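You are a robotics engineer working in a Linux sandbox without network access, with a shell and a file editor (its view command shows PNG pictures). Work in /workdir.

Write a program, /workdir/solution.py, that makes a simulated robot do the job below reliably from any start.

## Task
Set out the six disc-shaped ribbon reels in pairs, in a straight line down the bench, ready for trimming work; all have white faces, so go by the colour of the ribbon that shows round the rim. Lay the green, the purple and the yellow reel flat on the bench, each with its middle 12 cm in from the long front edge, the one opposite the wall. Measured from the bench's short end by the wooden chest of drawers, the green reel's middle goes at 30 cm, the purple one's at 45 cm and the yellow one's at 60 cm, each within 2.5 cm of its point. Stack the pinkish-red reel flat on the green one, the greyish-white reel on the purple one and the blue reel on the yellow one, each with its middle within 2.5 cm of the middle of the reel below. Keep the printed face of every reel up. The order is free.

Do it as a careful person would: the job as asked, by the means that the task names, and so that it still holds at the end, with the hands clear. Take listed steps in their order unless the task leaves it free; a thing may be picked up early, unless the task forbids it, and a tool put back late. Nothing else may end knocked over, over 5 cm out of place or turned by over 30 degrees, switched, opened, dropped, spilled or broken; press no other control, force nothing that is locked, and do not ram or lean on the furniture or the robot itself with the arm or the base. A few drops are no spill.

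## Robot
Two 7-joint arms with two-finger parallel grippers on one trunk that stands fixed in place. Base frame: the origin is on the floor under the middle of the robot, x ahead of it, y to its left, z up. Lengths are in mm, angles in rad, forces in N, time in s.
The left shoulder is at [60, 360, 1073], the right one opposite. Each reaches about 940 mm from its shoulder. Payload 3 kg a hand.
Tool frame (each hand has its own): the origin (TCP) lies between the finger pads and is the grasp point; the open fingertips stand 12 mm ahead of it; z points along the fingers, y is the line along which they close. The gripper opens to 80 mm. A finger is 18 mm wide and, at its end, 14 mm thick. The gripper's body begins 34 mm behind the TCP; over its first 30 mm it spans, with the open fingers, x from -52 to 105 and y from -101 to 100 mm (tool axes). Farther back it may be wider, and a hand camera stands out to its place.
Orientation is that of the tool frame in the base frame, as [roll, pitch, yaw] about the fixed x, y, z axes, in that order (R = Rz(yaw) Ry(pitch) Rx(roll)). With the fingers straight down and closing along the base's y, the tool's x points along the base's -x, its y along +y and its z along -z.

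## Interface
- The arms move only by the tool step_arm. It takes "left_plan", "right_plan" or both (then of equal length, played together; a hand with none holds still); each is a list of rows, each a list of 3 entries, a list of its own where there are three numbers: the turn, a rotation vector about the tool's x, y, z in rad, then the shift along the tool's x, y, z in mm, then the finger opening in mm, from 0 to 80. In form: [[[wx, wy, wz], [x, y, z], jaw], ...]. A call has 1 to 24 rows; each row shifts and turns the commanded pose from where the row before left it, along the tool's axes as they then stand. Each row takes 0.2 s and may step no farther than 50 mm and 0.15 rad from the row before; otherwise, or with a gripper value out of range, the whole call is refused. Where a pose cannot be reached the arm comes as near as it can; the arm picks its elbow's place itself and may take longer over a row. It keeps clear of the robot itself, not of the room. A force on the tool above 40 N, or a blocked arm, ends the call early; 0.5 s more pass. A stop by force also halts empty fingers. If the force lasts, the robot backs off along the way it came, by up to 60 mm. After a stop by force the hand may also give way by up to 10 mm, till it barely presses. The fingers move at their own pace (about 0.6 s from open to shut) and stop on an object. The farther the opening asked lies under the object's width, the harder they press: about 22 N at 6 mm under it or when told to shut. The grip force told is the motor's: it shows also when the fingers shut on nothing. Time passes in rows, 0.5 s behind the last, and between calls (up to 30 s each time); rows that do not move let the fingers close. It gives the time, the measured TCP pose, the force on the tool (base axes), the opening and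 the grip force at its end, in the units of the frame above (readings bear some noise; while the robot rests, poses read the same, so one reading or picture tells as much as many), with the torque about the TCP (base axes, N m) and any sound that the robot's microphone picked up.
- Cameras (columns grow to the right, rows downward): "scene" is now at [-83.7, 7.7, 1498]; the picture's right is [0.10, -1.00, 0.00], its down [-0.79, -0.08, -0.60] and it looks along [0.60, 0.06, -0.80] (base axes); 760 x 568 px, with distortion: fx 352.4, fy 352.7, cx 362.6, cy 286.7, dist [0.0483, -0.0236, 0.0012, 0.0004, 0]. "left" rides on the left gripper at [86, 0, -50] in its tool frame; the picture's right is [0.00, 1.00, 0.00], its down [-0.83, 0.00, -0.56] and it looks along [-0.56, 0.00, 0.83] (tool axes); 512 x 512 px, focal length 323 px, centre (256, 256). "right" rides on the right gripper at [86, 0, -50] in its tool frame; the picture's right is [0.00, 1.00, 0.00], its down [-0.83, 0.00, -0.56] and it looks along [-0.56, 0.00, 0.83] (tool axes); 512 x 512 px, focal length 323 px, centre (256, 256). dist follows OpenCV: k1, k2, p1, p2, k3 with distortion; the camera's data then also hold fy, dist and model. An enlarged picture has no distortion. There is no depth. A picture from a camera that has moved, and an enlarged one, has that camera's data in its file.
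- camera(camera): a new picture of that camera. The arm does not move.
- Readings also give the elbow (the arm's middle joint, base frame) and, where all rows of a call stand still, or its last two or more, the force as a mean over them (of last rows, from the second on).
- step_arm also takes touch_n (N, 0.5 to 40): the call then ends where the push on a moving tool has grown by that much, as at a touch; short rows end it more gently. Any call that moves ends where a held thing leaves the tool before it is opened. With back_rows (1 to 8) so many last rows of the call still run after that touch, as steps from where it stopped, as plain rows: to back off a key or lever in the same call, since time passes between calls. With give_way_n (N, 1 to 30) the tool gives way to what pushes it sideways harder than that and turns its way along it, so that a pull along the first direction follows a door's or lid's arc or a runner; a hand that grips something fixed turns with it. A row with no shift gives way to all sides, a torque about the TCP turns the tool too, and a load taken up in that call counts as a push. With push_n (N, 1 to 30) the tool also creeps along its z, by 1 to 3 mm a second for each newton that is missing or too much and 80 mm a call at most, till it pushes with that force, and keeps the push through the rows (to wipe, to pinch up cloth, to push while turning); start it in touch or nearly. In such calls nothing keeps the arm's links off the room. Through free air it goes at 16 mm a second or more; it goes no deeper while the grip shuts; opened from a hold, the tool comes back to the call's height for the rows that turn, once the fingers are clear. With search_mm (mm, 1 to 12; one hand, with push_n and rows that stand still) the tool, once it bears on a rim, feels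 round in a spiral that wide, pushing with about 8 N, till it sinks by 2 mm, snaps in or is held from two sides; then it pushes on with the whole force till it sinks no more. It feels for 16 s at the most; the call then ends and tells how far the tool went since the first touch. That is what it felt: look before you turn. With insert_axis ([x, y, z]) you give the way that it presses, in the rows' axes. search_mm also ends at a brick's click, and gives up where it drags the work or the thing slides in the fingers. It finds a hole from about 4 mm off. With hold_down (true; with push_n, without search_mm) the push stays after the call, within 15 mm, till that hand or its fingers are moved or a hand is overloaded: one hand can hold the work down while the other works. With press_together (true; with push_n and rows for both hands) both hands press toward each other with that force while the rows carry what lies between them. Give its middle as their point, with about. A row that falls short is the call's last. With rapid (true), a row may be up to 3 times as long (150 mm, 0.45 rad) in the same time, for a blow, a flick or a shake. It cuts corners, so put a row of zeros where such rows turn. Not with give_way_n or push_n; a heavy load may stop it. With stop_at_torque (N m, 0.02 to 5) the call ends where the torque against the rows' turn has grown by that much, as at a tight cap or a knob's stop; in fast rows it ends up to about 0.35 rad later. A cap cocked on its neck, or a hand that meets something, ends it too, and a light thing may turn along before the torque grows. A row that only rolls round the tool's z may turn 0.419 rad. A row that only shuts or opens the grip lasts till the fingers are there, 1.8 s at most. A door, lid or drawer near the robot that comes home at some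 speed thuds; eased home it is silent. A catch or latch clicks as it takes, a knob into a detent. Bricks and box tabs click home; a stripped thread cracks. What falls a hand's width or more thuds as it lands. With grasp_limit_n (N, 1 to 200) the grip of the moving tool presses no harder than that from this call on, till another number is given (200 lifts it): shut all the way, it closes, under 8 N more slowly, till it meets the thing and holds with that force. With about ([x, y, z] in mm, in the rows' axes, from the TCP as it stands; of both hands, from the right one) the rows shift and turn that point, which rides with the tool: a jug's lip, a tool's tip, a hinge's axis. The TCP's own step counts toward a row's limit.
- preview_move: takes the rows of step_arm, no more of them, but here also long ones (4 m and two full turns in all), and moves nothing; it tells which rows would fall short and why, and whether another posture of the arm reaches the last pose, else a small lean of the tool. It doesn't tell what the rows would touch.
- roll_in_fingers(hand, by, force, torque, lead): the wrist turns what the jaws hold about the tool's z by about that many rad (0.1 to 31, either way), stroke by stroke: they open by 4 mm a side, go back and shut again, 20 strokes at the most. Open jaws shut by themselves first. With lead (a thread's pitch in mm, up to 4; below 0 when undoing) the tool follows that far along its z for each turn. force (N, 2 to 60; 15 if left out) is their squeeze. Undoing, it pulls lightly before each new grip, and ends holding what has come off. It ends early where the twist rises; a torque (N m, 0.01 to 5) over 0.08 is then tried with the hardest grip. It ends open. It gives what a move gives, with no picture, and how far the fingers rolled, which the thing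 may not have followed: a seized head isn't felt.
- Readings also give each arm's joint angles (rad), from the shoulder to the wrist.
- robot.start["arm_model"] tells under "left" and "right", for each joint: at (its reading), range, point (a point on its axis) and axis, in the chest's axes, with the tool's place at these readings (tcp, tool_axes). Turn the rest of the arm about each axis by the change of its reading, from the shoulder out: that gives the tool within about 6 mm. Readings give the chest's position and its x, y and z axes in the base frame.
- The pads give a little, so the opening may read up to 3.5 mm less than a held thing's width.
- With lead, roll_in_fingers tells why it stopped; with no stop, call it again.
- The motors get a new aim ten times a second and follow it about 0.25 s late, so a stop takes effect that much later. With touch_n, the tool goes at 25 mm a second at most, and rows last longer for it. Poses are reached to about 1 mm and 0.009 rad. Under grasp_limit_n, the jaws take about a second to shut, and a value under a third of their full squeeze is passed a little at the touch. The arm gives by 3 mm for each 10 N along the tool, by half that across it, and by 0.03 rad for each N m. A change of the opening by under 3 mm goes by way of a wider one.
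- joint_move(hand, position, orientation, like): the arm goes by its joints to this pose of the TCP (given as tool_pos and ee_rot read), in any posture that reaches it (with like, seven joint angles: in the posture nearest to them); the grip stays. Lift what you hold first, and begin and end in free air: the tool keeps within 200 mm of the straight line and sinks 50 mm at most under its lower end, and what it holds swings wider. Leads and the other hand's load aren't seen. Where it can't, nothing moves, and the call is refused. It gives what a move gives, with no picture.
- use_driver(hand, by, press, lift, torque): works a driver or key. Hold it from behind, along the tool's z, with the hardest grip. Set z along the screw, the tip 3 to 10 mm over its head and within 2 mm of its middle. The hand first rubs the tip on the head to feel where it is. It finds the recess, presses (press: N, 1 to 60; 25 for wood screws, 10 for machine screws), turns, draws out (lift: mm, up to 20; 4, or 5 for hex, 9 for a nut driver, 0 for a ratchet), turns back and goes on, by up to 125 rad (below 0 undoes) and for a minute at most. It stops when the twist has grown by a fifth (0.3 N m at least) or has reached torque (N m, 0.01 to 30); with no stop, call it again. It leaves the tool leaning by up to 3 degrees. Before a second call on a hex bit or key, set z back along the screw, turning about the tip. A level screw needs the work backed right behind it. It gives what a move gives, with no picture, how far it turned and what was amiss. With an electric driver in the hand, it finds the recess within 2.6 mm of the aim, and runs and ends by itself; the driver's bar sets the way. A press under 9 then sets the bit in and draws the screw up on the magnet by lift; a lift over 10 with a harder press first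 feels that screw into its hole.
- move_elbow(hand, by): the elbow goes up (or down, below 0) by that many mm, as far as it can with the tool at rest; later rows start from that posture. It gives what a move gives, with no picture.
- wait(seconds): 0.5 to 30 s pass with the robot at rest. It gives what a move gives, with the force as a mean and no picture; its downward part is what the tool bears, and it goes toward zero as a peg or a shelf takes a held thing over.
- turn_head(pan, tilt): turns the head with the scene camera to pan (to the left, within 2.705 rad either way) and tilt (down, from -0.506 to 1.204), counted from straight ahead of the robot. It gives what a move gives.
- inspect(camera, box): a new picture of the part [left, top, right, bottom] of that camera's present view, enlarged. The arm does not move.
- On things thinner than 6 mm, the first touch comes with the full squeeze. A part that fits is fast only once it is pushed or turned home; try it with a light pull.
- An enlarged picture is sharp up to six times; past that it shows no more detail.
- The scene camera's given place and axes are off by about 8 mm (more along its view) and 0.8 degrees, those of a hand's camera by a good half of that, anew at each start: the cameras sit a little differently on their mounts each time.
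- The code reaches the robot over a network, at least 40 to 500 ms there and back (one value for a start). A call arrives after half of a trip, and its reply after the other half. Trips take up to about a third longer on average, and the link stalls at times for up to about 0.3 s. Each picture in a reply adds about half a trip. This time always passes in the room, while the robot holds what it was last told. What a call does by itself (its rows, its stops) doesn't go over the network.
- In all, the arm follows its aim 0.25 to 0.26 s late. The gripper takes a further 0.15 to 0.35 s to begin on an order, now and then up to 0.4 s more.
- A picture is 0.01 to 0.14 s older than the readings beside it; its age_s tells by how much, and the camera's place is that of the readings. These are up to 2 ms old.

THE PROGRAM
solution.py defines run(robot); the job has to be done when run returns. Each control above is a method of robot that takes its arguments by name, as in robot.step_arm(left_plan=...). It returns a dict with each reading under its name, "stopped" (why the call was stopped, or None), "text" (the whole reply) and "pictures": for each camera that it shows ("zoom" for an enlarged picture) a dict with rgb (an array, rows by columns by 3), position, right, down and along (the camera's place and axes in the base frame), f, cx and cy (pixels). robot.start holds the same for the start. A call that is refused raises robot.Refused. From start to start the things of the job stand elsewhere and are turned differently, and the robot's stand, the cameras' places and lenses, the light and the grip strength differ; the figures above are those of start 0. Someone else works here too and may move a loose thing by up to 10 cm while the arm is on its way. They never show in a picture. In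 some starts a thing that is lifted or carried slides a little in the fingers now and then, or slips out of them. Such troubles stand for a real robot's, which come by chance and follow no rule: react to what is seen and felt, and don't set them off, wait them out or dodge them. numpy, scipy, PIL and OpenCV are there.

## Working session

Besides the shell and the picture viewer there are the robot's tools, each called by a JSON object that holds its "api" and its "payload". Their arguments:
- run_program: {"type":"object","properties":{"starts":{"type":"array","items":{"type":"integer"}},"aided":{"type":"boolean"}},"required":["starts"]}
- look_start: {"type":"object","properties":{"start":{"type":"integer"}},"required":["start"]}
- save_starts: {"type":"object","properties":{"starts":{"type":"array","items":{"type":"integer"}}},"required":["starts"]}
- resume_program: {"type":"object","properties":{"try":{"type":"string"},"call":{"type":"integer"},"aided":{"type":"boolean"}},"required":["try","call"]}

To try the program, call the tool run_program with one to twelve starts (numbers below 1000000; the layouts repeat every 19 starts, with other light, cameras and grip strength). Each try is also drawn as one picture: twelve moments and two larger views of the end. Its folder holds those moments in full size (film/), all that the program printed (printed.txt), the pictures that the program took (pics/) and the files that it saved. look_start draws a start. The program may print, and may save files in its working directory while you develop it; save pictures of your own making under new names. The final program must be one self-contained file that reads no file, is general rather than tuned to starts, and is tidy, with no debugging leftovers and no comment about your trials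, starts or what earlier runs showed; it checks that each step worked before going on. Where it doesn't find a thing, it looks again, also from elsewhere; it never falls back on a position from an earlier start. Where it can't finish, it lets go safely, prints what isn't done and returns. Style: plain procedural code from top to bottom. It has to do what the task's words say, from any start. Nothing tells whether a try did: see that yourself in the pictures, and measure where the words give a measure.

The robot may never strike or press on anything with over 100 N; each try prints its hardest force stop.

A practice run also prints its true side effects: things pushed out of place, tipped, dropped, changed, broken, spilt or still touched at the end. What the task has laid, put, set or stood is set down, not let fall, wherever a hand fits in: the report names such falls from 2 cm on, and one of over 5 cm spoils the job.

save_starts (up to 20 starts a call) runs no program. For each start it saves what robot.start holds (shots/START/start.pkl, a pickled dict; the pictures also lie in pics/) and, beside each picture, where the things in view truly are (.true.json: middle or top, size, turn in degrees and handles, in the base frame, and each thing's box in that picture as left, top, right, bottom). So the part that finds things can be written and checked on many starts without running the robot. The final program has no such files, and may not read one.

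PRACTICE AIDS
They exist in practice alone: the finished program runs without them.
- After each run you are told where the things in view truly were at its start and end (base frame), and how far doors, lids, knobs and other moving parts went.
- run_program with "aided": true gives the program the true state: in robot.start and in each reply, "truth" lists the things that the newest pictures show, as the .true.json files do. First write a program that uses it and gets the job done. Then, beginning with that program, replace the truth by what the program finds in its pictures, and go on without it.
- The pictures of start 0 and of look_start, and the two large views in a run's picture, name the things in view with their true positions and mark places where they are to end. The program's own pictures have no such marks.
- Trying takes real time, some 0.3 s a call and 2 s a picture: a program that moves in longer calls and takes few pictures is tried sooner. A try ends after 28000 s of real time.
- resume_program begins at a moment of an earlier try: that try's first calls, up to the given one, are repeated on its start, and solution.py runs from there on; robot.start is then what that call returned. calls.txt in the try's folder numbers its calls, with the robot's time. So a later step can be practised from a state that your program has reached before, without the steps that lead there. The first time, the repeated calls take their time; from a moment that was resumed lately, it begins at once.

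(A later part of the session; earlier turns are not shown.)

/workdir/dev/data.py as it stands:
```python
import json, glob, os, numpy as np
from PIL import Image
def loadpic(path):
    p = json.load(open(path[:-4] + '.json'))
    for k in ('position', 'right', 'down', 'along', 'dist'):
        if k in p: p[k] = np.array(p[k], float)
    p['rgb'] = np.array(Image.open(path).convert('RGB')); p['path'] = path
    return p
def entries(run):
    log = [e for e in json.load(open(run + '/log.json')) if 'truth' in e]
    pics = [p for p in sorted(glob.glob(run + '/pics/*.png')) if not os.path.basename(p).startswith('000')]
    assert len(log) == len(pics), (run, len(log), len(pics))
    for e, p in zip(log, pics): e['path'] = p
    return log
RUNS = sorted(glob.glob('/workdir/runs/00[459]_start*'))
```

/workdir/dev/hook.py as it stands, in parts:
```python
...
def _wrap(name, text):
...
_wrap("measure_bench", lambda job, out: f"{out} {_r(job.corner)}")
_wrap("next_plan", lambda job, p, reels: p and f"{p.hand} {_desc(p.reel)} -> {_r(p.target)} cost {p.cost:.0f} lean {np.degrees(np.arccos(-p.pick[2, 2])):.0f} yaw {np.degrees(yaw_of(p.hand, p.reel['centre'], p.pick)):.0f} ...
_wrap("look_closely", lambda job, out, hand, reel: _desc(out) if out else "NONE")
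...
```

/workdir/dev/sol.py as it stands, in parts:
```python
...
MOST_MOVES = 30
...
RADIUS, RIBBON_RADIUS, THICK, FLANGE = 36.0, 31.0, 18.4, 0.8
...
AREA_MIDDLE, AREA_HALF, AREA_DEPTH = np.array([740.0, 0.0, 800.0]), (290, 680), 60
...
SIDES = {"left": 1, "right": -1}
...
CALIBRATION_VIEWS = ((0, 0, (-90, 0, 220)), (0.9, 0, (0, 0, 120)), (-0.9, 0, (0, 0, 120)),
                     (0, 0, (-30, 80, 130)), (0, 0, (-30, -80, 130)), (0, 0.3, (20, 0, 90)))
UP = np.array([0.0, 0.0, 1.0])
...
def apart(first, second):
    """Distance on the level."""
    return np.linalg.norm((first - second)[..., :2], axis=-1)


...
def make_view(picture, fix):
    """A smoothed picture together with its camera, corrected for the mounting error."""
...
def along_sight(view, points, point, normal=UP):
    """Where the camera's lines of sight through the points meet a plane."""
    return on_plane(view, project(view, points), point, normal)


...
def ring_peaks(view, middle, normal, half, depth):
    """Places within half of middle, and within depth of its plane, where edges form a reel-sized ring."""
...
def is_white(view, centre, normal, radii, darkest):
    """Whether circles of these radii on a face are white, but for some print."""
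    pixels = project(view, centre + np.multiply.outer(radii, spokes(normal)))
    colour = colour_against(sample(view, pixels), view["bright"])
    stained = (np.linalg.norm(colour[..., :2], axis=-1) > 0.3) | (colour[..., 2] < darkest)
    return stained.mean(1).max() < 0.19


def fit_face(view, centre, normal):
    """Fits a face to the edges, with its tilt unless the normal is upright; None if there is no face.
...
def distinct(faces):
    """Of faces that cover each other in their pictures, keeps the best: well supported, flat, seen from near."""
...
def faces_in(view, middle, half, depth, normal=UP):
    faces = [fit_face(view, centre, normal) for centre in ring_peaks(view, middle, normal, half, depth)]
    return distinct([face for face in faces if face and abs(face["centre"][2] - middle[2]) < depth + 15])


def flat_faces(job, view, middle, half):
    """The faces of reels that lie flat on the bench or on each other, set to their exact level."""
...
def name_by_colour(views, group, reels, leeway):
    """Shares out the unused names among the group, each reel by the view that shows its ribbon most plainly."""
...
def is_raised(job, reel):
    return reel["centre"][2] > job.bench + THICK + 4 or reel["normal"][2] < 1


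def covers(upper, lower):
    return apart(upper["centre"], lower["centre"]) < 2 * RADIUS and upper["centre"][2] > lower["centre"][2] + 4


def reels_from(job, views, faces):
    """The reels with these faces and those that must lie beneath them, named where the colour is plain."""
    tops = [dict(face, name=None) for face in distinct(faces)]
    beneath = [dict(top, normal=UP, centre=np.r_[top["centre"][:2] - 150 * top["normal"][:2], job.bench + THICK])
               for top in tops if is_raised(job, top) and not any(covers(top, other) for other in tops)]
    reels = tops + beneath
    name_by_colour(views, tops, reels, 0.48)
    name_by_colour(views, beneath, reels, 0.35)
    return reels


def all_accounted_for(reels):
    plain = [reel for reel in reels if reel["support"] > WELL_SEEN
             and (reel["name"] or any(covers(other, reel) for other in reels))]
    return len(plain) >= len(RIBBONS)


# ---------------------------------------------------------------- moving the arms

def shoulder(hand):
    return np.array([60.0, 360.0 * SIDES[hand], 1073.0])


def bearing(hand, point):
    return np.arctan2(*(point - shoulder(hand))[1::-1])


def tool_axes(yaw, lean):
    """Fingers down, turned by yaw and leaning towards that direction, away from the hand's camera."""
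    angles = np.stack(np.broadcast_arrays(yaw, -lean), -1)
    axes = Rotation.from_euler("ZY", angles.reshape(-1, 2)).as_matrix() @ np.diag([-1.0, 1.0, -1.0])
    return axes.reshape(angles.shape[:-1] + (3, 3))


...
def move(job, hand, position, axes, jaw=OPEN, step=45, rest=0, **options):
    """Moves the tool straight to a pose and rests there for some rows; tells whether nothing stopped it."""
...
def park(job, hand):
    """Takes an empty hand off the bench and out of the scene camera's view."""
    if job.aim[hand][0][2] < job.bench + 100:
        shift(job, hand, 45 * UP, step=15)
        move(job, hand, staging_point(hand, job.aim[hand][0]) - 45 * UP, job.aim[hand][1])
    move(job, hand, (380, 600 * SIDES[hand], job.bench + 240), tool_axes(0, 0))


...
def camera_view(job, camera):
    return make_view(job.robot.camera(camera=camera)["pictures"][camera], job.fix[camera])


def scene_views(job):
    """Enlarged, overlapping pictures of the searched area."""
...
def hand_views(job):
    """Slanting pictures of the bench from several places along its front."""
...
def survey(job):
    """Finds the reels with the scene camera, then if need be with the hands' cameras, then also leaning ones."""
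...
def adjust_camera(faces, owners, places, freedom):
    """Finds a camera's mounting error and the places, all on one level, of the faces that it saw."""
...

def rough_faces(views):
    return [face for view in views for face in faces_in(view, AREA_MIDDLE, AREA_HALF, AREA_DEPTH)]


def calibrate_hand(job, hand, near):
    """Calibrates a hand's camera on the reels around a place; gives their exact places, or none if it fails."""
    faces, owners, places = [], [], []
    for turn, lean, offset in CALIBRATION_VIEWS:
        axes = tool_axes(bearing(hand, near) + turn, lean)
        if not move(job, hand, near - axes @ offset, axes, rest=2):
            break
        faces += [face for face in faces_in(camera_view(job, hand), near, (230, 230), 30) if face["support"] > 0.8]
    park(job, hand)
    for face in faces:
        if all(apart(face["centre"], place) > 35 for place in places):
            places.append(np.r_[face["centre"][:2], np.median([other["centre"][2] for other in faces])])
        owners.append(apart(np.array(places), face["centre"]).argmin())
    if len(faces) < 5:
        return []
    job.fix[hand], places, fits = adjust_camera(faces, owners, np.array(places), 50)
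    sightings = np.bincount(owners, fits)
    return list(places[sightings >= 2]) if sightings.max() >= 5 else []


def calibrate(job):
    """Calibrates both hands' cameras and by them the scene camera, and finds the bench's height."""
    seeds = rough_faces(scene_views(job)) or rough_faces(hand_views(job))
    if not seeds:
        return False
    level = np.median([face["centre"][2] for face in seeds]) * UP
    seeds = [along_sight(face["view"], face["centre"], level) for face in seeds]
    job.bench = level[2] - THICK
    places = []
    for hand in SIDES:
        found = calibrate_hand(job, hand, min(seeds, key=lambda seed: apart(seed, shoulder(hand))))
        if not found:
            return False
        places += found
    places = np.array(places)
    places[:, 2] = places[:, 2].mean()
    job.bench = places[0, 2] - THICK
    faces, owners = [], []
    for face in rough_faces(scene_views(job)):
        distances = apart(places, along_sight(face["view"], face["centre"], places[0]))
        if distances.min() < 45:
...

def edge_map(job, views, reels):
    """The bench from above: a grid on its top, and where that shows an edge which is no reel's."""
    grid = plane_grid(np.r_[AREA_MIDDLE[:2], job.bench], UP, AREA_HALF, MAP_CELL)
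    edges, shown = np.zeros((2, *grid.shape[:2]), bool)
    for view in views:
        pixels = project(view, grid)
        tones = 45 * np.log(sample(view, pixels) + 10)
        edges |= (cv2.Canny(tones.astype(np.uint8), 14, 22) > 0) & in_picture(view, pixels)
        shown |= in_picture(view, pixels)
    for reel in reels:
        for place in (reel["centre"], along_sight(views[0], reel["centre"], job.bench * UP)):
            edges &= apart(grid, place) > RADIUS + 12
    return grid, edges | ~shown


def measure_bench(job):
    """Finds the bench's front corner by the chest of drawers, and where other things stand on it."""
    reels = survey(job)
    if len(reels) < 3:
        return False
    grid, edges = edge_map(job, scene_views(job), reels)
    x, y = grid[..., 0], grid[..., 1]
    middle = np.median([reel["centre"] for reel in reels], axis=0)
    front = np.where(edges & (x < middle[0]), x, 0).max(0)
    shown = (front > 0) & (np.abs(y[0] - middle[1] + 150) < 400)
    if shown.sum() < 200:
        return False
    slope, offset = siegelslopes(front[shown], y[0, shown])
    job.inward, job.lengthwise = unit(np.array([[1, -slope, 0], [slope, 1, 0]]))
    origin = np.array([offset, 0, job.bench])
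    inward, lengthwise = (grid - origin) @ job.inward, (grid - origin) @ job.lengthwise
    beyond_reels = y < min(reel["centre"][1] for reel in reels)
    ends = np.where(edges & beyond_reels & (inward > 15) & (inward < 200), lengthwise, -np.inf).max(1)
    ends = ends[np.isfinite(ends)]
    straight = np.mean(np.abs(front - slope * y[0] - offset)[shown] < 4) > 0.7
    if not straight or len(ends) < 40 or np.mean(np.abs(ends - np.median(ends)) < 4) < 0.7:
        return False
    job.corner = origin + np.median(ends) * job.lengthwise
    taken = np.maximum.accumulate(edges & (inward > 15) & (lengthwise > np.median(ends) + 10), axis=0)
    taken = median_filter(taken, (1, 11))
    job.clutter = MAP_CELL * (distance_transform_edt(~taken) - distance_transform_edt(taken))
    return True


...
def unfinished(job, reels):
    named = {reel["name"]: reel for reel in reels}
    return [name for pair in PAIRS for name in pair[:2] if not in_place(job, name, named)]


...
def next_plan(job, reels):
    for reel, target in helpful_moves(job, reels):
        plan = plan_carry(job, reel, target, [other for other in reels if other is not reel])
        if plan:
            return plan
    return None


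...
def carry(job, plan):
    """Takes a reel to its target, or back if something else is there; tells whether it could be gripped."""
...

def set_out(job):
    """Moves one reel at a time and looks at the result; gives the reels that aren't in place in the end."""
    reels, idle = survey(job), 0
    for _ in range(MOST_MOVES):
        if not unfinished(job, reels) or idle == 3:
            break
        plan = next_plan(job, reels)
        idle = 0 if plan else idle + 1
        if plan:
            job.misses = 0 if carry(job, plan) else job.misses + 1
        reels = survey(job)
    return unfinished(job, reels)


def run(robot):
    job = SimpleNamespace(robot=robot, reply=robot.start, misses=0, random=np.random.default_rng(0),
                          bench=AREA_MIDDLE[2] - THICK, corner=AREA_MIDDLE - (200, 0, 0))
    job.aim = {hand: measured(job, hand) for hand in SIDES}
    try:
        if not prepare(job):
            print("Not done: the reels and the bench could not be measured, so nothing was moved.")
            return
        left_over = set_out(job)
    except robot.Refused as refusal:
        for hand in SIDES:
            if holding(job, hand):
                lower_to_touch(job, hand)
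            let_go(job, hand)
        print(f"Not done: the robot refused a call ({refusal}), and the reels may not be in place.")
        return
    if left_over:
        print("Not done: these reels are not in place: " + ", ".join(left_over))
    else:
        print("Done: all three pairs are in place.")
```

```bash
cd /workdir/dev && python - <<'EOF'
s=open('sol.py').read()
old=s[s.index("def reels_from("):s.index("def all_accounted_for(")]
new='''def reels_from(job, views, faces):
    """The reels with these faces and those that lie beneath them, named where the colour is plain.

    A covered reel is looked for where the last survey found one, else right under the raised face.
    """
    tops = [dict(face, name=None) for face in distinct(faces)]
    name_by_colour(views, tops, tops, 0.48)
    beneath = [dict(reel, name=None) for reel in job.reels if any(covers(top, reel) for top in tops)
               and reel["name"] not in [None] + [top["name"] for top in tops]]
    for top in tops:
        if is_raised(job, top) and not any(covers(top, other) for other in tops + beneath):
            support = np.r_[top["centre"][:2] - 150 * top["normal"][:2], job.bench + THICK]
            beneath.append(dict(top, name=None, centre=support, normal=UP))
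    name_by_colour(views, beneath, tops + beneath, 0.35)
    return tops + beneath


'''
s=s.replace(old,new)
s=s.replace('''    reels = survey(job)
    if len(reels) < 3:''','''    job.reels = reels = survey(job)
    if len(reels) < 3:''')
old=s[s.index("def set_out("):s.index("def run(")]
new='''def set_out(job):
    """Moves one reel at a time and looks at the result; gives the reels that aren't in place in the end."""
    idle = 0
    for _ in range(MOST_MOVES):
        if not unfinished(job, job.reels) or idle == 3:
            break
        plan = next_plan(job, job.reels)
        idle = 0 if plan else idle + 1
        if plan:
            job.misses = 0 if carry(job, plan) else job.misses + 1
        job.reels = survey(job)
    return unfinished(job, job.reels)


'''
s=s.replace(old,new)
s=s.replace("reply=robot.start, misses=0,","reply=robot.start, reels=[], misses=0,")
open('sol.py','w').write(s)
EOF
sed -i 's/job=SimpleNamespace(bench=cal\[.top.\]-THICK,misses=0/job=SimpleNamespace(reels=[],bench=cal["top"]-THICK,misses=0/' t6.py
sed -i 's/np.degrees(np.arccos(-p.pick\[2, 2\]))/np.degrees(np.arccos(min(1, -p.pick[2, 2])))/' hook.py
cat sol.py hook.py > ../solution.py; cd .. && python -c "import solution" ; rm -f log.txt
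```

```text
(no output)
```

{"api": "run_program", "payload": {"starts": [50,2,47,44]}}

```text
start 50: the program ran to its end; ended at 197 s after 104 calls; force stops 0; side effects: none; picture: runs/011_start50/film.png
truly, at the start (base frame, mm): ribbon reel middle [632.0, -279.0, 789.0], turned -142.0 degrees; bench front strip top [670.0, 350.0, 780.0], turned -90.0 degrees; ribbon reel middle [620.0, 180.0, 789.0], turned -90.0 degrees; ribbon reel middle [741.0, 161.0, 789.0], turned -87.0 degrees; ribbon reel middle [743.0, -109.0, 789.0], turned 90.0 degrees; ribbon reel middle [655.0, 295.0, 789.0], turned -53.0 degrees; ribbon reel middle [774.0, 269.0, 789.0], turned 81.0 degrees; front machine stitch dial middle [946.0, 192.0, 1010.0], turned to 0.0 degrees (shut 0.0, open 180.0); iron heat dial middle [855.0, -350.0, 865.0], turned to 0.0 degrees (shut 0.0, open 270.0); front machine stitch length dial middle [946.0, 192.0, 944.0], turned to 40.0 degrees (shut 0.0, open 120.0); front machine tension dial middle [1008.0, 338.0, 1073.0], turned to 80.0 degrees (shut 0.0, open 200.0); front machine reverse lever middle [945.0, 192.0, 890.0], slid to -0.0 (shut 0.0, open 13.0); iron middle [855.0, -335.0, 862.0], turned -90.0 degrees; front machine bobbin winder middle [1006.0, 222.0, 1076.0], slid to 0.0 (shut 0.0, open 10.0); silicone iron rest middle [855.0, -326.0, 783.0], turned -90.0 degrees; sewing pedal middle [871.0, -30.0, 810.0], turned to -0.0 degrees (shut 0.0, open 10.0)
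truly, at the end (base frame, mm): ribbon reel middle [632.0, -279.0, 789.0], turned -142.0 degrees; ribbon reel middle [620.0, 180.0, 789.0], turned -90.0 degrees; ribbon reel middle [741.0, 161.0, 789.0], turned -87.0 degrees; ribbon reel middle [743.0, -109.0, 789.0], turned 90.0 degrees; ribbon reel middle [655.0, 295.0, 789.0], turned -53.0 degrees; ribbon reel middle [774.0, 269.0, 789.0], turned 81.0 degrees; front machine stitch dial middle [946.0, 192.0, 1010.0], turned to 0.0 degrees (shut 0.0, open 180.0); front machine stitch length dial middle [946.0, 192.0, 944.0], turned to 40.0 degrees (shut 0.0, open 120.0); front machine handwheel middle [1016.0, 122.0, 1000.0], turned to -0.0 degrees (shut 0.0, open 360.0); front machine reverse lever middle [945.0, 192.0, 890.0], slid to -0.0 (shut 0.0, open 13.0); front machine power switch middle [996.0, 127.0, 834.0], turned to -0.0 degrees (shut 0.0, open 24.0); sewing machine middle [1007.0, 298.0, 949.0], turned -90.0 degrees; sewing pedal middle [871.0, -30.0, 810.0], turned to -0.0 degrees (shut 0.0, open 10.0); foot control middle [880.0, -30.0, 791.0], turned -90.0 degrees; tweezers leg middle [1008.0, 314.0, 865.0], turned to -0.0 degrees (shut 0.0, open 3.0); bent tweezers middle [1018.0, 324.0, 865.0], turned 62.0 degrees
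truly, parts that move: front machine stitch dial turns from 0 (shut) to 180 (open) degrees: 0 at the start, 0 to 0 on the way, 0 at the end; iron heat dial turns from 0 (shut) to 270 (open) degrees: 0 at the start, 0 to 0 on the way, 0 at the end; front machine stitch length dial turns from 0 (shut) to 120 (open) degrees: 40 at the start, 40 to 40 on the way, 40 at the end; front machine tension dial turns from 0 (shut) to 200 (open) degrees: 80 at the start, 80 to 80 on the way, 80 at the end; front machine reverse lever slides from 0 (shut) to 13 (open) mm: -0 at the start, -0 to -0 on the way, -0 at the end; front machine bobbin winder slides from 0 (shut) to 10 (open) mm: 0 at the start, 0 to 0 on the way, 0 at the end; sewing pedal turns from 0 (shut) to 10 (open) degrees: -0 at the start, -0 to -0 on the way, -0 at the end; front machine threader grip turns from 0 (shut) to 10 (open) degrees: -0 at the start, -0 to -0 on the way, -0 at the end
Not done: the reels and the bench could not be measured, so nothing was moved.

start 2: the program ran to its end; ended at 355 s after 166 calls; force stops 0; side effects: none; picture: runs/011_start2/film.png
truly, at the start (base frame, mm): ribbon reel middle [665.0, -84.0, 789.0], turned 49.0 degrees; bench front strip top [720.0, 450.0, 780.0], turned -90.0 degrees; ribbon reel middle [670.0, 280.0, 789.0], turned -90.0 degrees; ribbon reel middle [789.0, 234.0, 789.0], turned 177.0 degrees; ribbon reel middle [803.0, -16.0, 789.0], turned 98.0 degrees; ribbon reel middle [702.0, 407.0, 789.0], turned 79.0 degrees; ribbon reel middle [810.0, 380.0, 789.0], turned -90.0 degrees; iron heat dial middle [905.0, -250.0, 865.0], turned to 0.0 degrees (shut 0.0, open 270.0); iron middle [905.0, -235.0, 862.0], turned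 -90.0 degrees; silicone iron rest middle [905.0, -226.0, 783.0], turned -90.0 degrees; sewing pedal middle [921.0, 70.0, 810.0], turned to -0.0 degrees (shut 0.0, open 10.0)
truly, at the end (base frame, mm): ribbon reel middle [708.0, -147.0, 789.0], turned 42.0 degrees; bench front strip top [720.0, 450.0, 780.0], turned -90.0 degrees; ribbon reel middle [709.0, 3.0, 789.0], turned -111.0 degrees; ribbon reel middle [709.0, 153.0, 789.0], turned 169.0 degrees; ribbon reel middle [708.0, -146.0, 808.0], turned 120.0 degrees; ribbon reel middle [710.0, 4.0, 808.0], turned 47.0 degrees; ribbon reel middle [709.0, 155.0, 808.0], turned -109.0 degrees
truly, parts that move: iron heat dial turns from 0 (shut) to 270 (open) degrees: 0 at the start, 0 to 0 on the way, 0 at the end; sewing pedal turns from 0 (shut) to 10 (open) degrees: -0 at the start, -0 to -0 on the way, -0 at the end; front machine stitch dial turns from 0 (shut) to 180 (open) degrees: 0 at the start, 0 to 0 on the way, 0 at the end; front machine stitch length dial turns from 0 (shut) to 120 (open) degrees: 40 at the start, 40 to 40 on the way, 40 at the end; front machine reverse lever slides from 0 (shut) to 13 (open) mm: -0 at the start, -0 to -0 on the way, -0 at the end; front machine power switch turns from 0 (shut) to 24 (open) degrees: -0 at the start, -0 to -0 on the way, -0 at the end; front machine handwheel turns from 0 (shut) to 360 (open) degrees: -0 at the start, -0 to -0 on the way, -0 at the end; tweezers leg turns from 0 (shut) to 3 (open) degrees: -0 at the start, -0 to -0 on the way, -0 at the end
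Done: all three pairs are in place.

start 47: the program ran to its end; ended at 367 s after 181 calls; force stops 0; side effects: none; picture: runs/011_start47/film.png
truly, at the start (base frame, mm): ribbon reel middle [661.0, -85.0, 789.0], turned -10.0 degrees; bench front strip top [720.0, 400.0, 780.0], turned -90.0 degrees; ribbon reel middle [651.0, 237.0, 789.0], turned 174.0 degrees; ribbon reel middle [810.0, 200.0, 789.0], turned -90.0 degrees; ribbon reel middle [800.0, 62.0, 789.0], turned 96.0 degrees; ribbon reel middle [680.0, 350.0, 789.0], turned -90.0 degrees; ribbon reel middle [785.0, 346.0, 789.0], turned 90.0 degrees; iron heat dial middle [905.0, -300.0, 865.0], turned to 0.0 degrees (shut 0.0, open 270.0); sewing pedal middle [921.0, 20.0, 810.0], turned to -0.0 degrees (shut 0.0, open 10.0); iron middle [905.0, -285.0, 862.0], turned -90.0 degrees; silicone iron rest middle [905.0, -276.0, 783.0], turned -90.0 degrees; foot control middle [930.0, 20.0, 791.0], turned -90.0 degrees
truly, at the end (base frame, mm): ribbon reel middle [708.0, -202.0, 789.0], turned -20.0 degrees; bench front strip top [720.0, 400.0, 780.0], turned -90.0 degrees; ribbon reel middle [710.0, -53.0, 789.0], turned 158.0 degrees; ribbon reel middle [709.0, 97.0, 789.0], turned -100.0 degrees; ribbon reel middle [709.0, -205.0, 808.0], turned 61.0 degrees; ribbon reel middle [711.0, -55.0, 808.0], turned -122.0 degrees; ribbon reel middle [709.0, 96.0, 808.0], turned 68.0 degrees
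truly, parts that move: iron heat dial turns from 0 (shut) to 270 (open) degrees: 0 at the start, 0 to 0 on the way, 0 at the end; sewing pedal turns from 0 (shut) to 10 (open) degrees: -0 at the start, -0 to -0 on the way, -0 at the end; front machine stitch dial turns from 0 (shut) to 180 (open) degrees: 0 at the start, 0 to 0 on the way, 0 at the end; front machine stitch length dial turns from 0 (shut) to 120 (open) degrees: 40 at the start, 40 to 40 on the way, 40 at the end; front machine reverse lever slides from 0 (shut) to 13 (open) mm: -0 at the start, -0 to -0 on the way, -0 at the end; front machine power switch turns from 0 (shut) to 24 (open) degrees: -0 at the start, -0 to -0 on the way, -0 at the end; front machine handwheel turns from 0 (shut) to 360 (open) degrees: -0 at the start, -0 to -0 on the way, -0 at the end; tweezers leg turns from 0 (shut) to 3 (open) degrees: -0 at the start, -0 to -0 on the way, -0 at the end
Done: all three pairs are in place.

start 44: the program ran to its end; ended at 358 s after 175 calls; force stops 0; side effects: none; picture: runs/011_start44/film.png
truly, at the start (base frame, mm): ribbon reel middle [689.0, -256.0, 789.0], turned -66.0 degrees; bench front strip top [720.0, 400.0, 780.0], turned -90.0 degrees; ribbon reel middle [670.0, 230.0, 789.0], turned -90.0 degrees; ribbon reel middle [789.0, 200.0, 789.0], turned -48.0 degrees; ribbon reel middle [812.0, 70.0, 789.0], turned 90.0 degrees; ribbon reel middle [668.0, 346.0, 789.0], turned 17.0 degrees; ribbon reel middle [794.0, 315.0, 789.0], turned 171.0 degrees; iron heat dial middle [905.0, -300.0, 865.0], turned to 0.0 degrees (shut 0.0, open 270.0); iron middle [905.0, -285.0, 862.0], turned -90.0 degrees
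truly, at the end (base frame, mm): ribbon reel middle [710.0, -200.0, 789.0], turned -62.0 degrees; bench front strip top [720.0, 400.0, 780.0], turned -90.0 degrees; ribbon reel middle [710.0, -49.0, 789.0], turned -110.0 degrees; ribbon reel middle [710.0, 101.0, 789.0], turned -57.0 degrees; ribbon reel middle [711.0, -200.0, 808.0], turned 71.0 degrees; ribbon reel middle [712.0, -49.0, 808.0], turned -14.0 degrees; ribbon reel middle [710.0, 101.0, 808.0], turned -158.0 degrees
truly, parts that move: iron heat dial turns from 0 (shut) to 270 (open) degrees: 0 at the start, 0 to 0 on the way, 0 at the end; front machine stitch dial turns from 0 (shut) to 180 (open) degrees: 0 at the start, 0 to 0 on the way, 0 at the end; front machine stitch length dial turns from 0 (shut) to 120 (open) degrees: 40 at the start, 40 to 40 on the way, 40 at the end; front machine reverse lever slides from 0 (shut) to 13 (open) mm: -0 at the start, -0 to -0 on the way, -0 at the end; tweezers leg turns from 0 (shut) to 3 (open) degrees: -0 at the start, -0 to -0 on the way, -0 at the end; front machine bobbin cover slides from 0 (shut) to 32 (open) mm: 0 at the start, 0 to 0 on the way, 0 at the end; front machine tension dial turns from 0 (shut) to 200 (open) degrees: 80 at the start, 80 to 80 on the way, 80 at the end; front machine power switch turns from 0 (shut) to 24 (open) degrees: -0 at the start, -0 to -0 on the way, -0 at the end
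Done: all three pairs are in place.
```

```bash
cd /workdir; cut -c1-260 runs/011_start50/log.txt; ls runs/011_start50/pics | grep png | tr '\n' ' '; for s in 2 47 44; do echo; echo == $s; grep -E "NONE|FAIL|STOP|next_plan|hand_views|measure_b|calibrate " runs/011_start$s/log.txt | cut -c1-200; done
```

```text
    40 calibrate_hand left [[631.0, -279.7, 798.0], [742.3, -109.7, 798.0]] 
    66 calibrate_hand right [[630.7, -279.0, 798.2], [741.7, -108.5, 798.2]] 
    66 calibrate False bench 779.7 [12s]
   102 calibrate_hand left [[773.2, 268.3, 797.7], [740.1, 160.4, 797.7]] 
   130 calibrate_hand right [[630.7, -278.8, 797.8], [741.7, -108.6, 797.8]] [5s]
   130 calibrate False bench 779.4 [18s]
   170 calibrate_hand left [[742.3, -109.7, 799.0], [631.1, -279.7, 799.0]] 
   196 calibrate_hand right [[630.7, -279.0, 798.4], [741.6, -108.8, 798.4]] 
   196 calibrate False bench 780.3 [14s]
000_left.png 000_right.png 000_scene.png 005_scene.png 006_zoom.png 007_zoom.png 008_zoom.png 011_left.png 013_left.png 016_left.png 018_left.png 021_left.png 023_left.png 027_right.png 030_right.png 032_right.png 035_right.png 038_right.png 040_right.png 043_zoom.png 044_zoom.png 045_zoom.png 048_scene.png 049_zoom.png 050_zoom.png 051_zoom.png 054_left.png 056_left.png 059_left.png 061_left.png 064_left.png 066_left.png 070_right.png 073_right.png 075_right.png 078_right.png 080_right.png 083_right.png 085_zoom.png 086_zoom.png 087_zoom.png 090_scene.png 091_zoom.png 092_zoom.png 093_zoom.png 096_left.png 098_left.png 100_left.png 103_left.png 105_left.png 107_left.png 111_right.png 113_right.png 116_right.png 118_right.png 120_right.png 123_right.png 125_zoom.png 126_zoom.png 127_zoom.png 
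== 2
    70 calibrate True bench 779.7 [14s]
    70 measure_bench True [588.0, -446.0, 779.7] [6s]
    70 next_plan right green[664.9, -82.8, 798.1] -> [708.0, -146.0, 798.1] cost 0 lean 0 yaw 25 18 
   120 next_plan right red[802.8, -14.8, 798.1] -> [707.4, -145.4, 816.5] cost 69 lean 15 yaw -5 18 
   167 next_plan left purple[669.6, 280.6, 798.1] -> [708.0, 4.0, 798.1] cost 0 lean 0 yaw -7 -29 
   215 next_plan left grey[701.8, 407.5, 798.1] -> [708.8, 4.4, 816.5] cost 26 lean 0 yaw 4 -29 
   261 next_plan left yellow[788.6, 234.9, 798.1] -> [708.0, 154.0, 798.1] cost 0 lean 0 yaw -10 -18 
   306 next_plan left blue[809.6, 380.7, 798.1] -> [708.1, 154.4, 816.5] cost 26 lean 0 yaw 2 -18 

== 47
    65 calibrate True bench 778.9 [15s]
    65 measure_bench True [588.0, -502.0, 778.9] [6s]
    65 next_plan right green[660.0, -86.0, 797.3] -> [708.0, -202.0, 797.3] cost 0 lean 0 yaw 25 14 
   112 next_plan right red[799.3, 60.9, 797.3] -> [707.3, -203.9, 815.7] cost 88 lean 35 yaw 180 144 
   160 next_plan left purple[649.9, 236.5, 797.3] -> [708.0, -52.0, 797.3] cost 0 lean 0 yaw -12 -32 
   194 move STOP stopped in row 13 (left hand): the held thing left the tool; the commanded pose is now the 
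   203 next_plan left purple[693.4, 16.0, 797.3] -> [708.0, -52.0, 797.3] cost 0 lean 0 yaw -29 -32 
   243 next_plan left grey[679.1, 349.5, 797.3] -> [708.7, -53.8, 815.7] cost 26 lean 0 yaw -1 -33 
   287 next_plan left yellow[809.2, 199.2, 797.3] -> [708.0, 98.0, 797.3] cost 0 lean 0 yaw -12 -22 
   326 next_plan left blue[784.1, 345.4, 797.3] -> [707.3, 95.9, 815.7] cost 26 lean 0 yaw -1 -22 

== 44
    64 calibrate True bench 779.2 [13s]
    64 measure_bench True [590.0, -500.0, 779.2] [5s]
    64 next_plan right green[689.8, -256.6, 797.6] -> [710.0, -200.0, 797.6] cost 0 lean 0 yaw 9 14 
   111 next_plan left red[812.9, 69.8, 797.6] -> [711.0, -200.1, 816.0] cost 115 lean 40 yaw -171 -191 
   162 next_plan left purple[670.7, 230.0, 797.6] -> [710.0, -50.0, 797.6] cost 0 lean 0 yaw -12 -32 
   207 next_plan left grey[668.9, 346.3, 797.6] -> [711.0, -49.2, 816.0] cost 26 lean 0 yaw -1 -32 
   251 next_plan left yellow[789.8, 200.2, 797.6] -> [710.0, 100.0, 797.6] cost 0 lean 0 yaw -12 -22 
   291 next_plan left blue[794.7, 315.4, 797.6] -> [710.2, 101.0, 816.0] cost 26 lean 0 yaw -3 -22 
   306 look_closely NONE 
   316 next_plan left blue[824.1, 241.9, 797.6] -> [710.3, 101.0, 816.0] cost 30 lean 0 yaw -39 -12 
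```

```bash
cd /workdir/runs/011_start50/pics && python - <<'EOF'
from PIL import Image
ims=[Image.open(f).convert('RGB') for f in ('005_scene.png','006_zoom.png','007_zoom.png','008_zoom.png')]
print([i.size for i in ims])
W=Image.new('RGB',(1600,1200))
for k,i in enumerate(ims):
    i.thumbnail((800,600)); W.paste(i,(800*(k%2),600*(k//2)))
W.save('/tmp/v.png')
EOF
```

```text
[(760, 568), (760, 568), (760, 568), (760, 568)]
```

View /tmp/v.png

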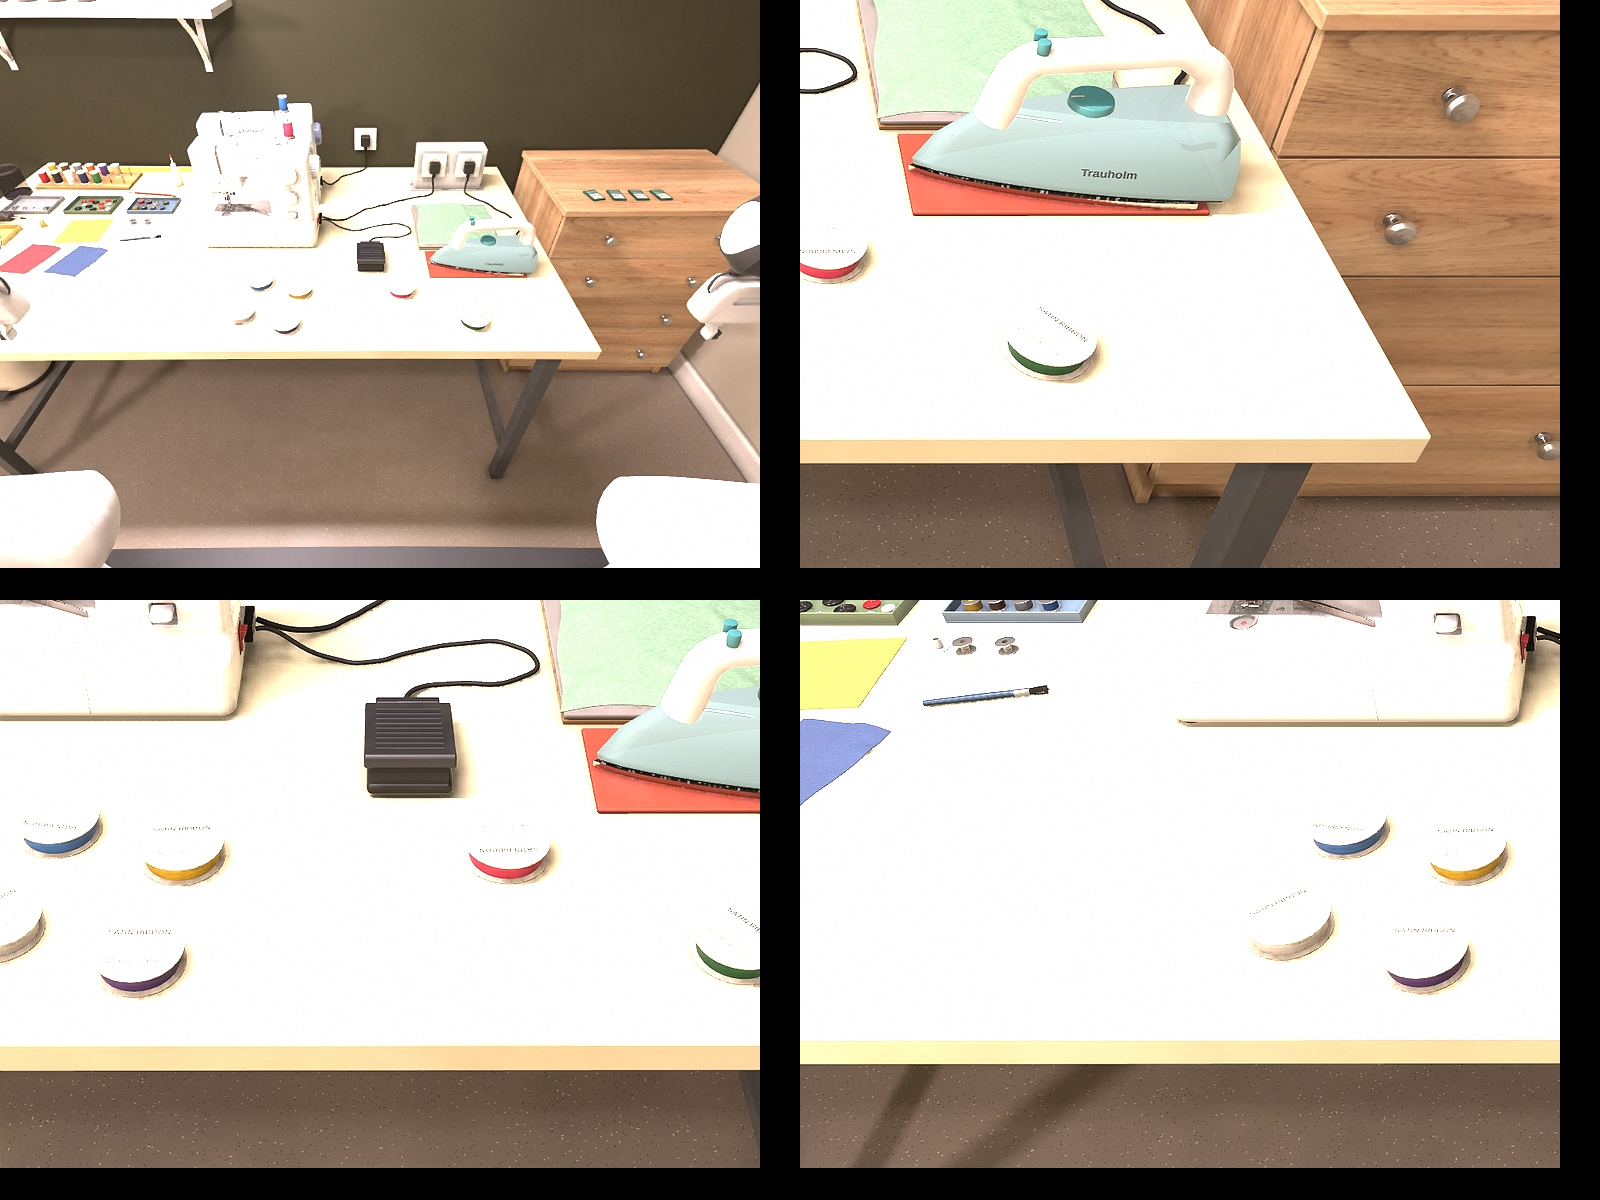

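```bash
cd /workdir/dev && cat > d4.py <<'EOF'
from d1 import *
run='/workdir/runs/011_start50'
for n in ('006','007','008','049','050','051'):
    v=make_view(loadpic(f'{run}/pics/{n}_zoom.png'),np.zeros(7))
    P=ring_peaks(v,AREA_MIDDLE,UP,AREA_HALF,AREA_DEPTH)
    print(n,len(P))
    for p in P:
        if not is_white(v,p,UP,(14,22,28),-1.3): continue
        f=fit_face(v,p,UP); print('   ',p.round(),f and (f['centre'].round(),round(f['support'],2)))
EOF
OMP_NUM_THREADS=1 python d4.py
```

```text
006 40
    [ 650. -285.  779.] (array([ 624., -274.,  808.]), np.float64(0.49))
    [1103. -129.  735.] None
    [ 814. -116.  735.] None
    [ 992. -459.  800.] None
    [ 948. -252.  735.] None
    [ 814. -226.  838.] None
    [ 955. -258.  735.] None
    [ 845. -236.  819.] None
    [ 884. -481.  758.] None
    [ 810. -441.  819.] None
    [ 611. -550.  735.] None
007 40
    [831. -23. 855.] None
    [668. 202. 735.] None
    [818. -22. 855.] None
    [826. -22. 855.] None
    [1104. -128.  735.] None
    [ 813. -115.  735.] None
    [811. 182. 735.] None
    [848. 302. 735.] None
    [804. -19. 855.] None
    [804. -29. 855.] None
    [985. 178. 779.] None
    [798. -28. 855.] None
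    [ 835. -228.  819.] None
    [ 682. -296.  735.] None
    [ 814. -226.  838.] None
    [1004.  182.  758.] None
    [701. 317. 735.] None
    [1036.    4.  758.] None
008 18
    [655. 303. 779.] None
    [668. 201. 735.] None
    [811. 182. 735.] None
    [678. 203. 735.] None
    [848. 301. 735.] None
    [717. 331. 735.] None
    [955. 174. 800.] None
    [1037.  187.  735.] None
049 40
    [ 653. -283.  779.] (array([ 628., -273.,  806.]), np.float64(0.54))
    [ 817. -112.  734.] None
    [1108. -128.  734.] None
    [ 952. -249.  734.] None
    [ 991. -454.  800.] None
    [ 867. -235.  800.] None
    [ 960. -254.  734.] None
    [ 998. -458.  800.] None
    [ 916. -494.  734.] None
    [ 812. -440.  819.] None
050 40
    [819. -21. 855.] None
    [832. -22. 855.] None
    [765. -25. 855.] None
    [755. -21. 855.] None
    [826. -22. 855.] None
    [811. -35. 819.] None
    [ 792. -109.  758.] None
    [815. 186. 734.] None
    [1071. -122.  758.] None
    [660. 201. 758.] (array([621., 190., 800.]), np.float64(0.42))
    [795. -32. 838.] None
    [915. -12. 734.] None
    [772. -27. 855.] None
    [807. -18. 855.] None
    [806. -22. 855.] None
    [772. -20. 855.] None
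    [987. 180. 779.] None
    [852. 305. 734.] None
    [1050.  185.  734.] None
    [807. -28. 855.] None
    [801. -29. 855.] None
    [ 958. -253.  734.] None
    [782. -19. 855.] None
    [786. -19. 855.] None
051 18
    [658. 307. 779.] None
    [698. 324. 758.] None
    [816. 186. 734.] None
    [852. 305. 734.] None
    [905. 168. 838.] None
    [1019.  185.  758.] None
    [1050.  185.  734.] None
    [948. 168. 800.] None
```

```bash
cd /workdir/dev && cat > d4.py <<'EOF'
from d1 import *
run='/workdir/runs/011_start50'
for n in ('006','007','008','049','050','051','091','092','093'):
    v=make_view(loadpic(f'{run}/pics/{n}_zoom.png'),np.zeros(7))
    for depth in (4,):
        P=ring_peaks(v,np.r_[AREA_MIDDLE[:2],798],UP,AREA_HALF,depth)
        print(n,len(P),[(*f['centre'].round().tolist(),round(f['support'],2)) for f in faces_in(v,np.r_[AREA_MIDDLE[:2],798],AREA_HALF,depth)])
        if n in('007','008'):
          for p in P:
            if not is_white(v,p,UP,(14,22,28),-1.3): continue
            f=fit_face(v,p,UP); print('   ',p.round(),f and (f['centre'].round(),round(f['support'],2)))
EOF
OMP_NUM_THREADS=1 python d4.py
```

```text
006 34 [(625.0, -274.0, 807.0, np.float64(0.5))]
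007 40 [(740.0, -104.0, 804.0, np.float64(0.43)), (785.0, 282.0, 791.0, np.float64(0.42)), (621.0, 189.0, 797.0, np.float64(0.4)), (746.0, 170.0, 796.0, np.float64(0.4))]
    [ 750. -106.  794.] (array([ 740., -104.,  804.]), np.float64(0.43))
    [1014. -116.  794.] None
    [891. -28. 802.] None
    [891. -21. 802.] None
    [749. 170. 794.] (array([746., 170., 796.]), np.float64(0.4))
    [624. 189. 794.] (array([621., 189., 797.]), np.float64(0.4))
    [908. -28. 802.] None
    [782. 281. 794.] (array([785., 282., 791.]), np.float64(0.42))
    [953. 174. 802.] None
    [908. -21. 802.] None
    [ 857. -233.  802.] None
    [897. -37. 794.] None
    [944. 174. 802.] None
    [ 736. -109.  802.] None
    [946. 169. 802.] None
    [643. 296. 794.] None
    [964. 184. 794.] None
    [875. -21. 802.] None
008 14 [(662.0, 308.0, 793.0, np.float64(0.42)), (622.0, 189.0, 797.0, np.float64(0.4)), (745.0, 170.0, 797.0, np.float64(0.4)), (785.0, 282.0, 791.0, np.float64(0.4))]
    [642. 296. 794.] None
    [749. 170. 794.] (array([745., 170., 797.]), np.float64(0.4))
    [624. 190. 794.] (array([622., 189., 797.]), np.float64(0.4))
    [782. 281. 794.] (array([785., 282., 791.]), np.float64(0.4))
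    [952. 174. 802.] None
    [660. 308. 794.] (array([662., 308., 793.]), np.float64(0.42))
    [945. 170. 802.] None
    [964. 184. 794.] None
    [956. 182. 794.] None
049 39 [(628.0, -273.0, 806.0, np.float64(0.54))]
050 40 [(743.0, -103.0, 803.0, np.float64(0.43)), (750.0, 172.0, 794.0, np.float64(0.43)), (623.0, 190.0, 798.0, np.float64(0.42))]
051 18 [(656.0, 306.0, 801.0, np.float64(0.46)), (785.0, 283.0, 794.0, np.float64(0.42)), (624.0, 191.0, 796.0, np.float64(0.4)), (744.0, 171.0, 800.0, np.float64(0.4))]
091 37 [(627.0, -277.0, 803.0, np.float64(0.54))]
092 39 [(740.0, -106.0, 802.0, np.float64(0.44)), (623.0, 187.0, 794.0, np.float64(0.42)), (748.0, 168.0, 792.0, np.float64(0.42)), (777.0, 278.0, 796.0, np.float64(0.42))]
093 16 [(654.0, 303.0, 799.0, np.float64(0.44)), (623.0, 187.0, 793.0, np.float64(0.43)), (743.0, 168.0, 797.0, np.float64(0.4)), (780.0, 278.0, 794.0, np.float64(0.39))]
```

```bash
cd /workdir/dev && python - <<'EOF'
s=open('sol.py').read()
old=s[s.index("def rough_faces("):s.index("def calibrate_hand(")]
new='''def faces_about(views, level, depth):
    return [face for view in views for face in faces_in(view, np.r_[AREA_MIDDLE[:2], level], AREA_HALF, depth)]


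def rough_places(job):
    """Where the reels' faces lie, as well as uncalibrated cameras can tell."""
    for take_views in (scene_views, hand_views):
        views = take_views(job)
        faces = faces_about(views, AREA_MIDDLE[2], AREA_DEPTH)
        if faces:
            level = np.median([face["centre"][2] for face in faces])
            faces += faces_about(views, level, 4)
            return [along_sight(face["view"], face["centre"], level * UP) for face in faces]
    return []


def separate(places):
    """One place for each reel."""
    return [place for index, place in enumerate(places) if all(apart(place, other) > 35 for other in places[:index])]


'''
s=s.replace(old,new)
old=s[s.index("def calibrate_hand("):s.index("def edge_map(")]
new='''def calibrate_hand(job, hand, near):
    """Calibrates a hand's camera on the reels around a place; gives their exact places, or none if it fails."""
    faces = []
    for turn, lean, offset in CALIBRATION_VIEWS:
        axes = tool_axes(bearing(hand, near) + turn, lean)
        if not move(job, hand, near - axes @ offset, axes, rest=2):
            break
        faces += [face for face in faces_in(camera_view(job, hand), near, (230, 230), 30) if face["support"] > 0.8]
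    park(job, hand)
    if len(faces) < 5:
        return []
    places = np.array(separate([face["centre"] for face in faces]))
    places[:, 2] = np.median([face["centre"][2] for face in faces])
    owners = [apart(places, face["centre"]).argmin() for face in faces]
    job.fix[hand], places, fits = adjust_camera(faces, owners, places, 50)
    sightings = np.bincount(owners, fits)
    return list(places[sightings >= 2]) if sightings.max() >= 5 else []


def calibrate_scene(job, places):
    """Calibrates the scene camera on reels whose places are known; tells whether enough of them fit."""
    places = np.array([np.r_[place[:2], job.bench + THICK] for place in separate(places)])
    faces, owners = [], []
    for face in faces_about(scene_views(job), job.bench + THICK, 4):
        distances = apart(places, along_sight(face["view"], face["centre"], places[0]))
        if distances.min() < 45:
            faces.append(face)
            owners.append(distances.argmin())
    if len(set(owners)) < 3:
        return False
    fix, _, fits = adjust_camera(faces, owners, places, 0.7)
    if len(set(np.array(owners)[fits])) < 3:
        return False
    job.fix["scene"] = fix
    return True


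def calibrate(job):
    """Calibrates both hands' cameras and by them the scene camera, and finds the bench's height."""
    seeds, places = rough_places(job), []
    if not seeds:
        return False
    job.bench = seeds[0][2] - THICK
    for hand in SIDES:
        found = calibrate_hand(job, hand, min(seeds, key=lambda seed: apart(seed, shoulder(hand))))
        if not found:
            return False
        places += found
    job.bench = np.mean(places, axis=0)[2] - THICK
    if calibrate_scene(job, places):
        return True
    faces = [face for view in hand_views(job) for face in flat_faces(job, view, AREA_MIDDLE, AREA_HALF)]
    return calibrate_scene(job, [face["centre"] for face in distinct(faces)] + places)


'''
s=s.replace(old,new)
open('sol.py','w').write(s)
EOF
cat >> hook.py <<'EOF'
_wrap("rough_places", lambda job, out: f"{np.round(separate(out)).tolist()}")
_wrap("calibrate_scene", lambda job, out, places: f"{out} {np.round(job.fix['scene'], 3).tolist()}")
EOF
cat sol.py hook.py > ../solution.py; cd .. && python -c "import solution" ; rm -f log.txt
```

```text
(no output)
```

{"api": "run_program", "payload": {"starts": [50,1]}}

```text
start 50: the program ran to its end; ended at 555 s after 232 calls; force stops 0; side effects: none; picture: runs/012_start50/film.png
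truly, at the start (base frame, mm): ribbon reel middle [632.0, -279.0, 789.0], turned -142.0 degrees; bench front strip top [670.0, 350.0, 780.0], turned -90.0 degrees; ribbon reel middle [620.0, 180.0, 789.0], turned -90.0 degrees; ribbon reel middle [741.0, 161.0, 789.0], turned -87.0 degrees; ribbon reel middle [743.0, -109.0, 789.0], turned 90.0 degrees; ribbon reel middle [655.0, 295.0, 789.0], turned -53.0 degrees; ribbon reel middle [774.0, 269.0, 789.0], turned 81.0 degrees; front machine stitch dial middle [946.0, 192.0, 1010.0], turned to 0.0 degrees (shut 0.0, open 180.0); iron heat dial middle [855.0, -350.0, 865.0], turned to 0.0 degrees (shut 0.0, open 270.0); front machine stitch length dial middle [946.0, 192.0, 944.0], turned to 40.0 degrees (shut 0.0, open 120.0); front machine tension dial middle [1008.0, 338.0, 1073.0], turned to 80.0 degrees (shut 0.0, open 200.0); front machine reverse lever middle [945.0, 192.0, 890.0], slid to -0.0 (shut 0.0, open 13.0); iron middle [855.0, -335.0, 862.0], turned -90.0 degrees; front machine bobbin winder middle [1006.0, 222.0, 1076.0], slid to 0.0 (shut 0.0, open 10.0); silicone iron rest middle [855.0, -326.0, 783.0], turned -90.0 degrees; sewing pedal middle [871.0, -30.0, 810.0], turned to -0.0 degrees (shut 0.0, open 10.0)
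truly, at the end (base frame, mm): ribbon reel middle [661.0, -246.0, 789.0], turned -139.0 degrees; bench front strip top [670.0, 350.0, 780.0], turned -90.0 degrees; ribbon reel middle [661.0, -100.0, 789.0], turned -109.0 degrees; ribbon reel middle [658.0, 51.0, 789.0], turned -98.0 degrees; ribbon reel middle [661.0, -245.0, 808.0], turned 111.0 degrees; ribbon reel middle [659.0, -101.0, 808.0], turned -85.0 degrees; ribbon reel middle [657.0, 50.0, 808.0], turned 61.0 degrees
truly, parts that move: front machine stitch dial turns from 0 (shut) to 180 (open) degrees: 0 at the start, 0 to 0 on the way, 0 at the end; iron heat dial turns from 0 (shut) to 270 (open) degrees: 0 at the start, 0 to 0 on the way, 0 at the end; front machine stitch length dial turns from 0 (shut) to 120 (open) degrees: 40 at the start, 40 to 40 on the way, 40 at the end; front machine tension dial turns from 0 (shut) to 200 (open) degrees: 80 at the start, 80 to 80 on the way, 80 at the end; front machine reverse lever slides from 0 (shut) to 13 (open) mm: -0 at the start, -0 to -0 on the way, -0 at the end; front machine bobbin winder slides from 0 (shut) to 10 (open) mm: 0 at the start, 0 to 0 on the way, 0 at the end; sewing pedal turns from 0 (shut) to 10 (open) degrees: -0 at the start, -0 to -0 on the way, -0 at the end; front machine power switch turns from 0 (shut) to 24 (open) degrees: -0 at the start, -0 to -0 on the way, -0 at the end
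Done: all three pairs are in place.

start 1: the program ran to its end; ended at 558 s after 246 calls; force stops 0; side effects: none; picture: runs/012_start1/film.png
truly, at the start (base frame, mm): ribbon reel middle [707.0, -269.0, 789.0], turned -150.0 degrees; bench front strip top [770.0, 400.0, 780.0], turned -90.0 degrees; ribbon reel middle [720.0, 230.0, 789.0], turned -90.0 degrees; ribbon reel middle [860.0, 200.0, 789.0], turned -90.0 degrees; ribbon reel middle [860.0, 20.0, 789.0], turned -90.0 degrees; ribbon reel middle [745.0, 354.0, 789.0], turned -81.0 degrees; ribbon reel middle [882.0, 314.0, 789.0], turned -94.0 degrees; iron heat dial middle [955.0, -300.0, 865.0], turned to 0.0 degrees (shut 0.0, open 270.0); iron middle [955.0, -285.0, 862.0], turned -90.0 degrees; silicone iron rest middle [955.0, -276.0, 783.0], turned -90.0 degrees
truly, at the end (base frame, mm): ribbon reel middle [757.0, -200.0, 789.0], turned -138.0 degrees; bench front strip top [770.0, 400.0, 780.0], turned -90.0 degrees; ribbon reel middle [759.0, -50.0, 789.0], turned -109.0 degrees; ribbon reel middle [761.0, 99.0, 789.0], turned -99.0 degrees; ribbon reel middle [758.0, -200.0, 808.0], turned -139.0 degrees; ribbon reel middle [759.0, -49.0, 808.0], turned -111.0 degrees; ribbon reel middle [761.0, 101.0, 808.0], turned -115.0 degrees
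truly, parts that move: iron heat dial turns from 0 (shut) to 270 (open) degrees: 0 at the start, 0 to 0 on the way, 0 at the end; front machine stitch dial turns from 0 (shut) to 180 (open) degrees: 0 at the start, 0 to 0 on the way, 0 at the end; front machine stitch length dial turns from 0 (shut) to 120 (open) degrees: 40 at the start, 40 to 40 on the way, 40 at the end; front machine reverse lever slides from 0 (shut) to 13 (open) mm: -0 at the start, -0 to -0 on the way, -0 at the end; sewing pedal turns from 0 (shut) to 10 (open) degrees: -0 at the start, -0 to -0 on the way, -0 at the end; front machine power switch turns from 0 (shut) to 24 (open) degrees: -0 at the start, -0 to -0 on the way, -0 at the end; tweezers leg turns from 0 (shut) to 3 (open) degrees: -0 at the start, -0 to -0 on the way, -0 at the end; front machine handwheel turns from 0 (shut) to 360 (open) degrees: -0 at the start, -0 to -0 on the way, -0 at the end
Done: all three pairs are in place.
```

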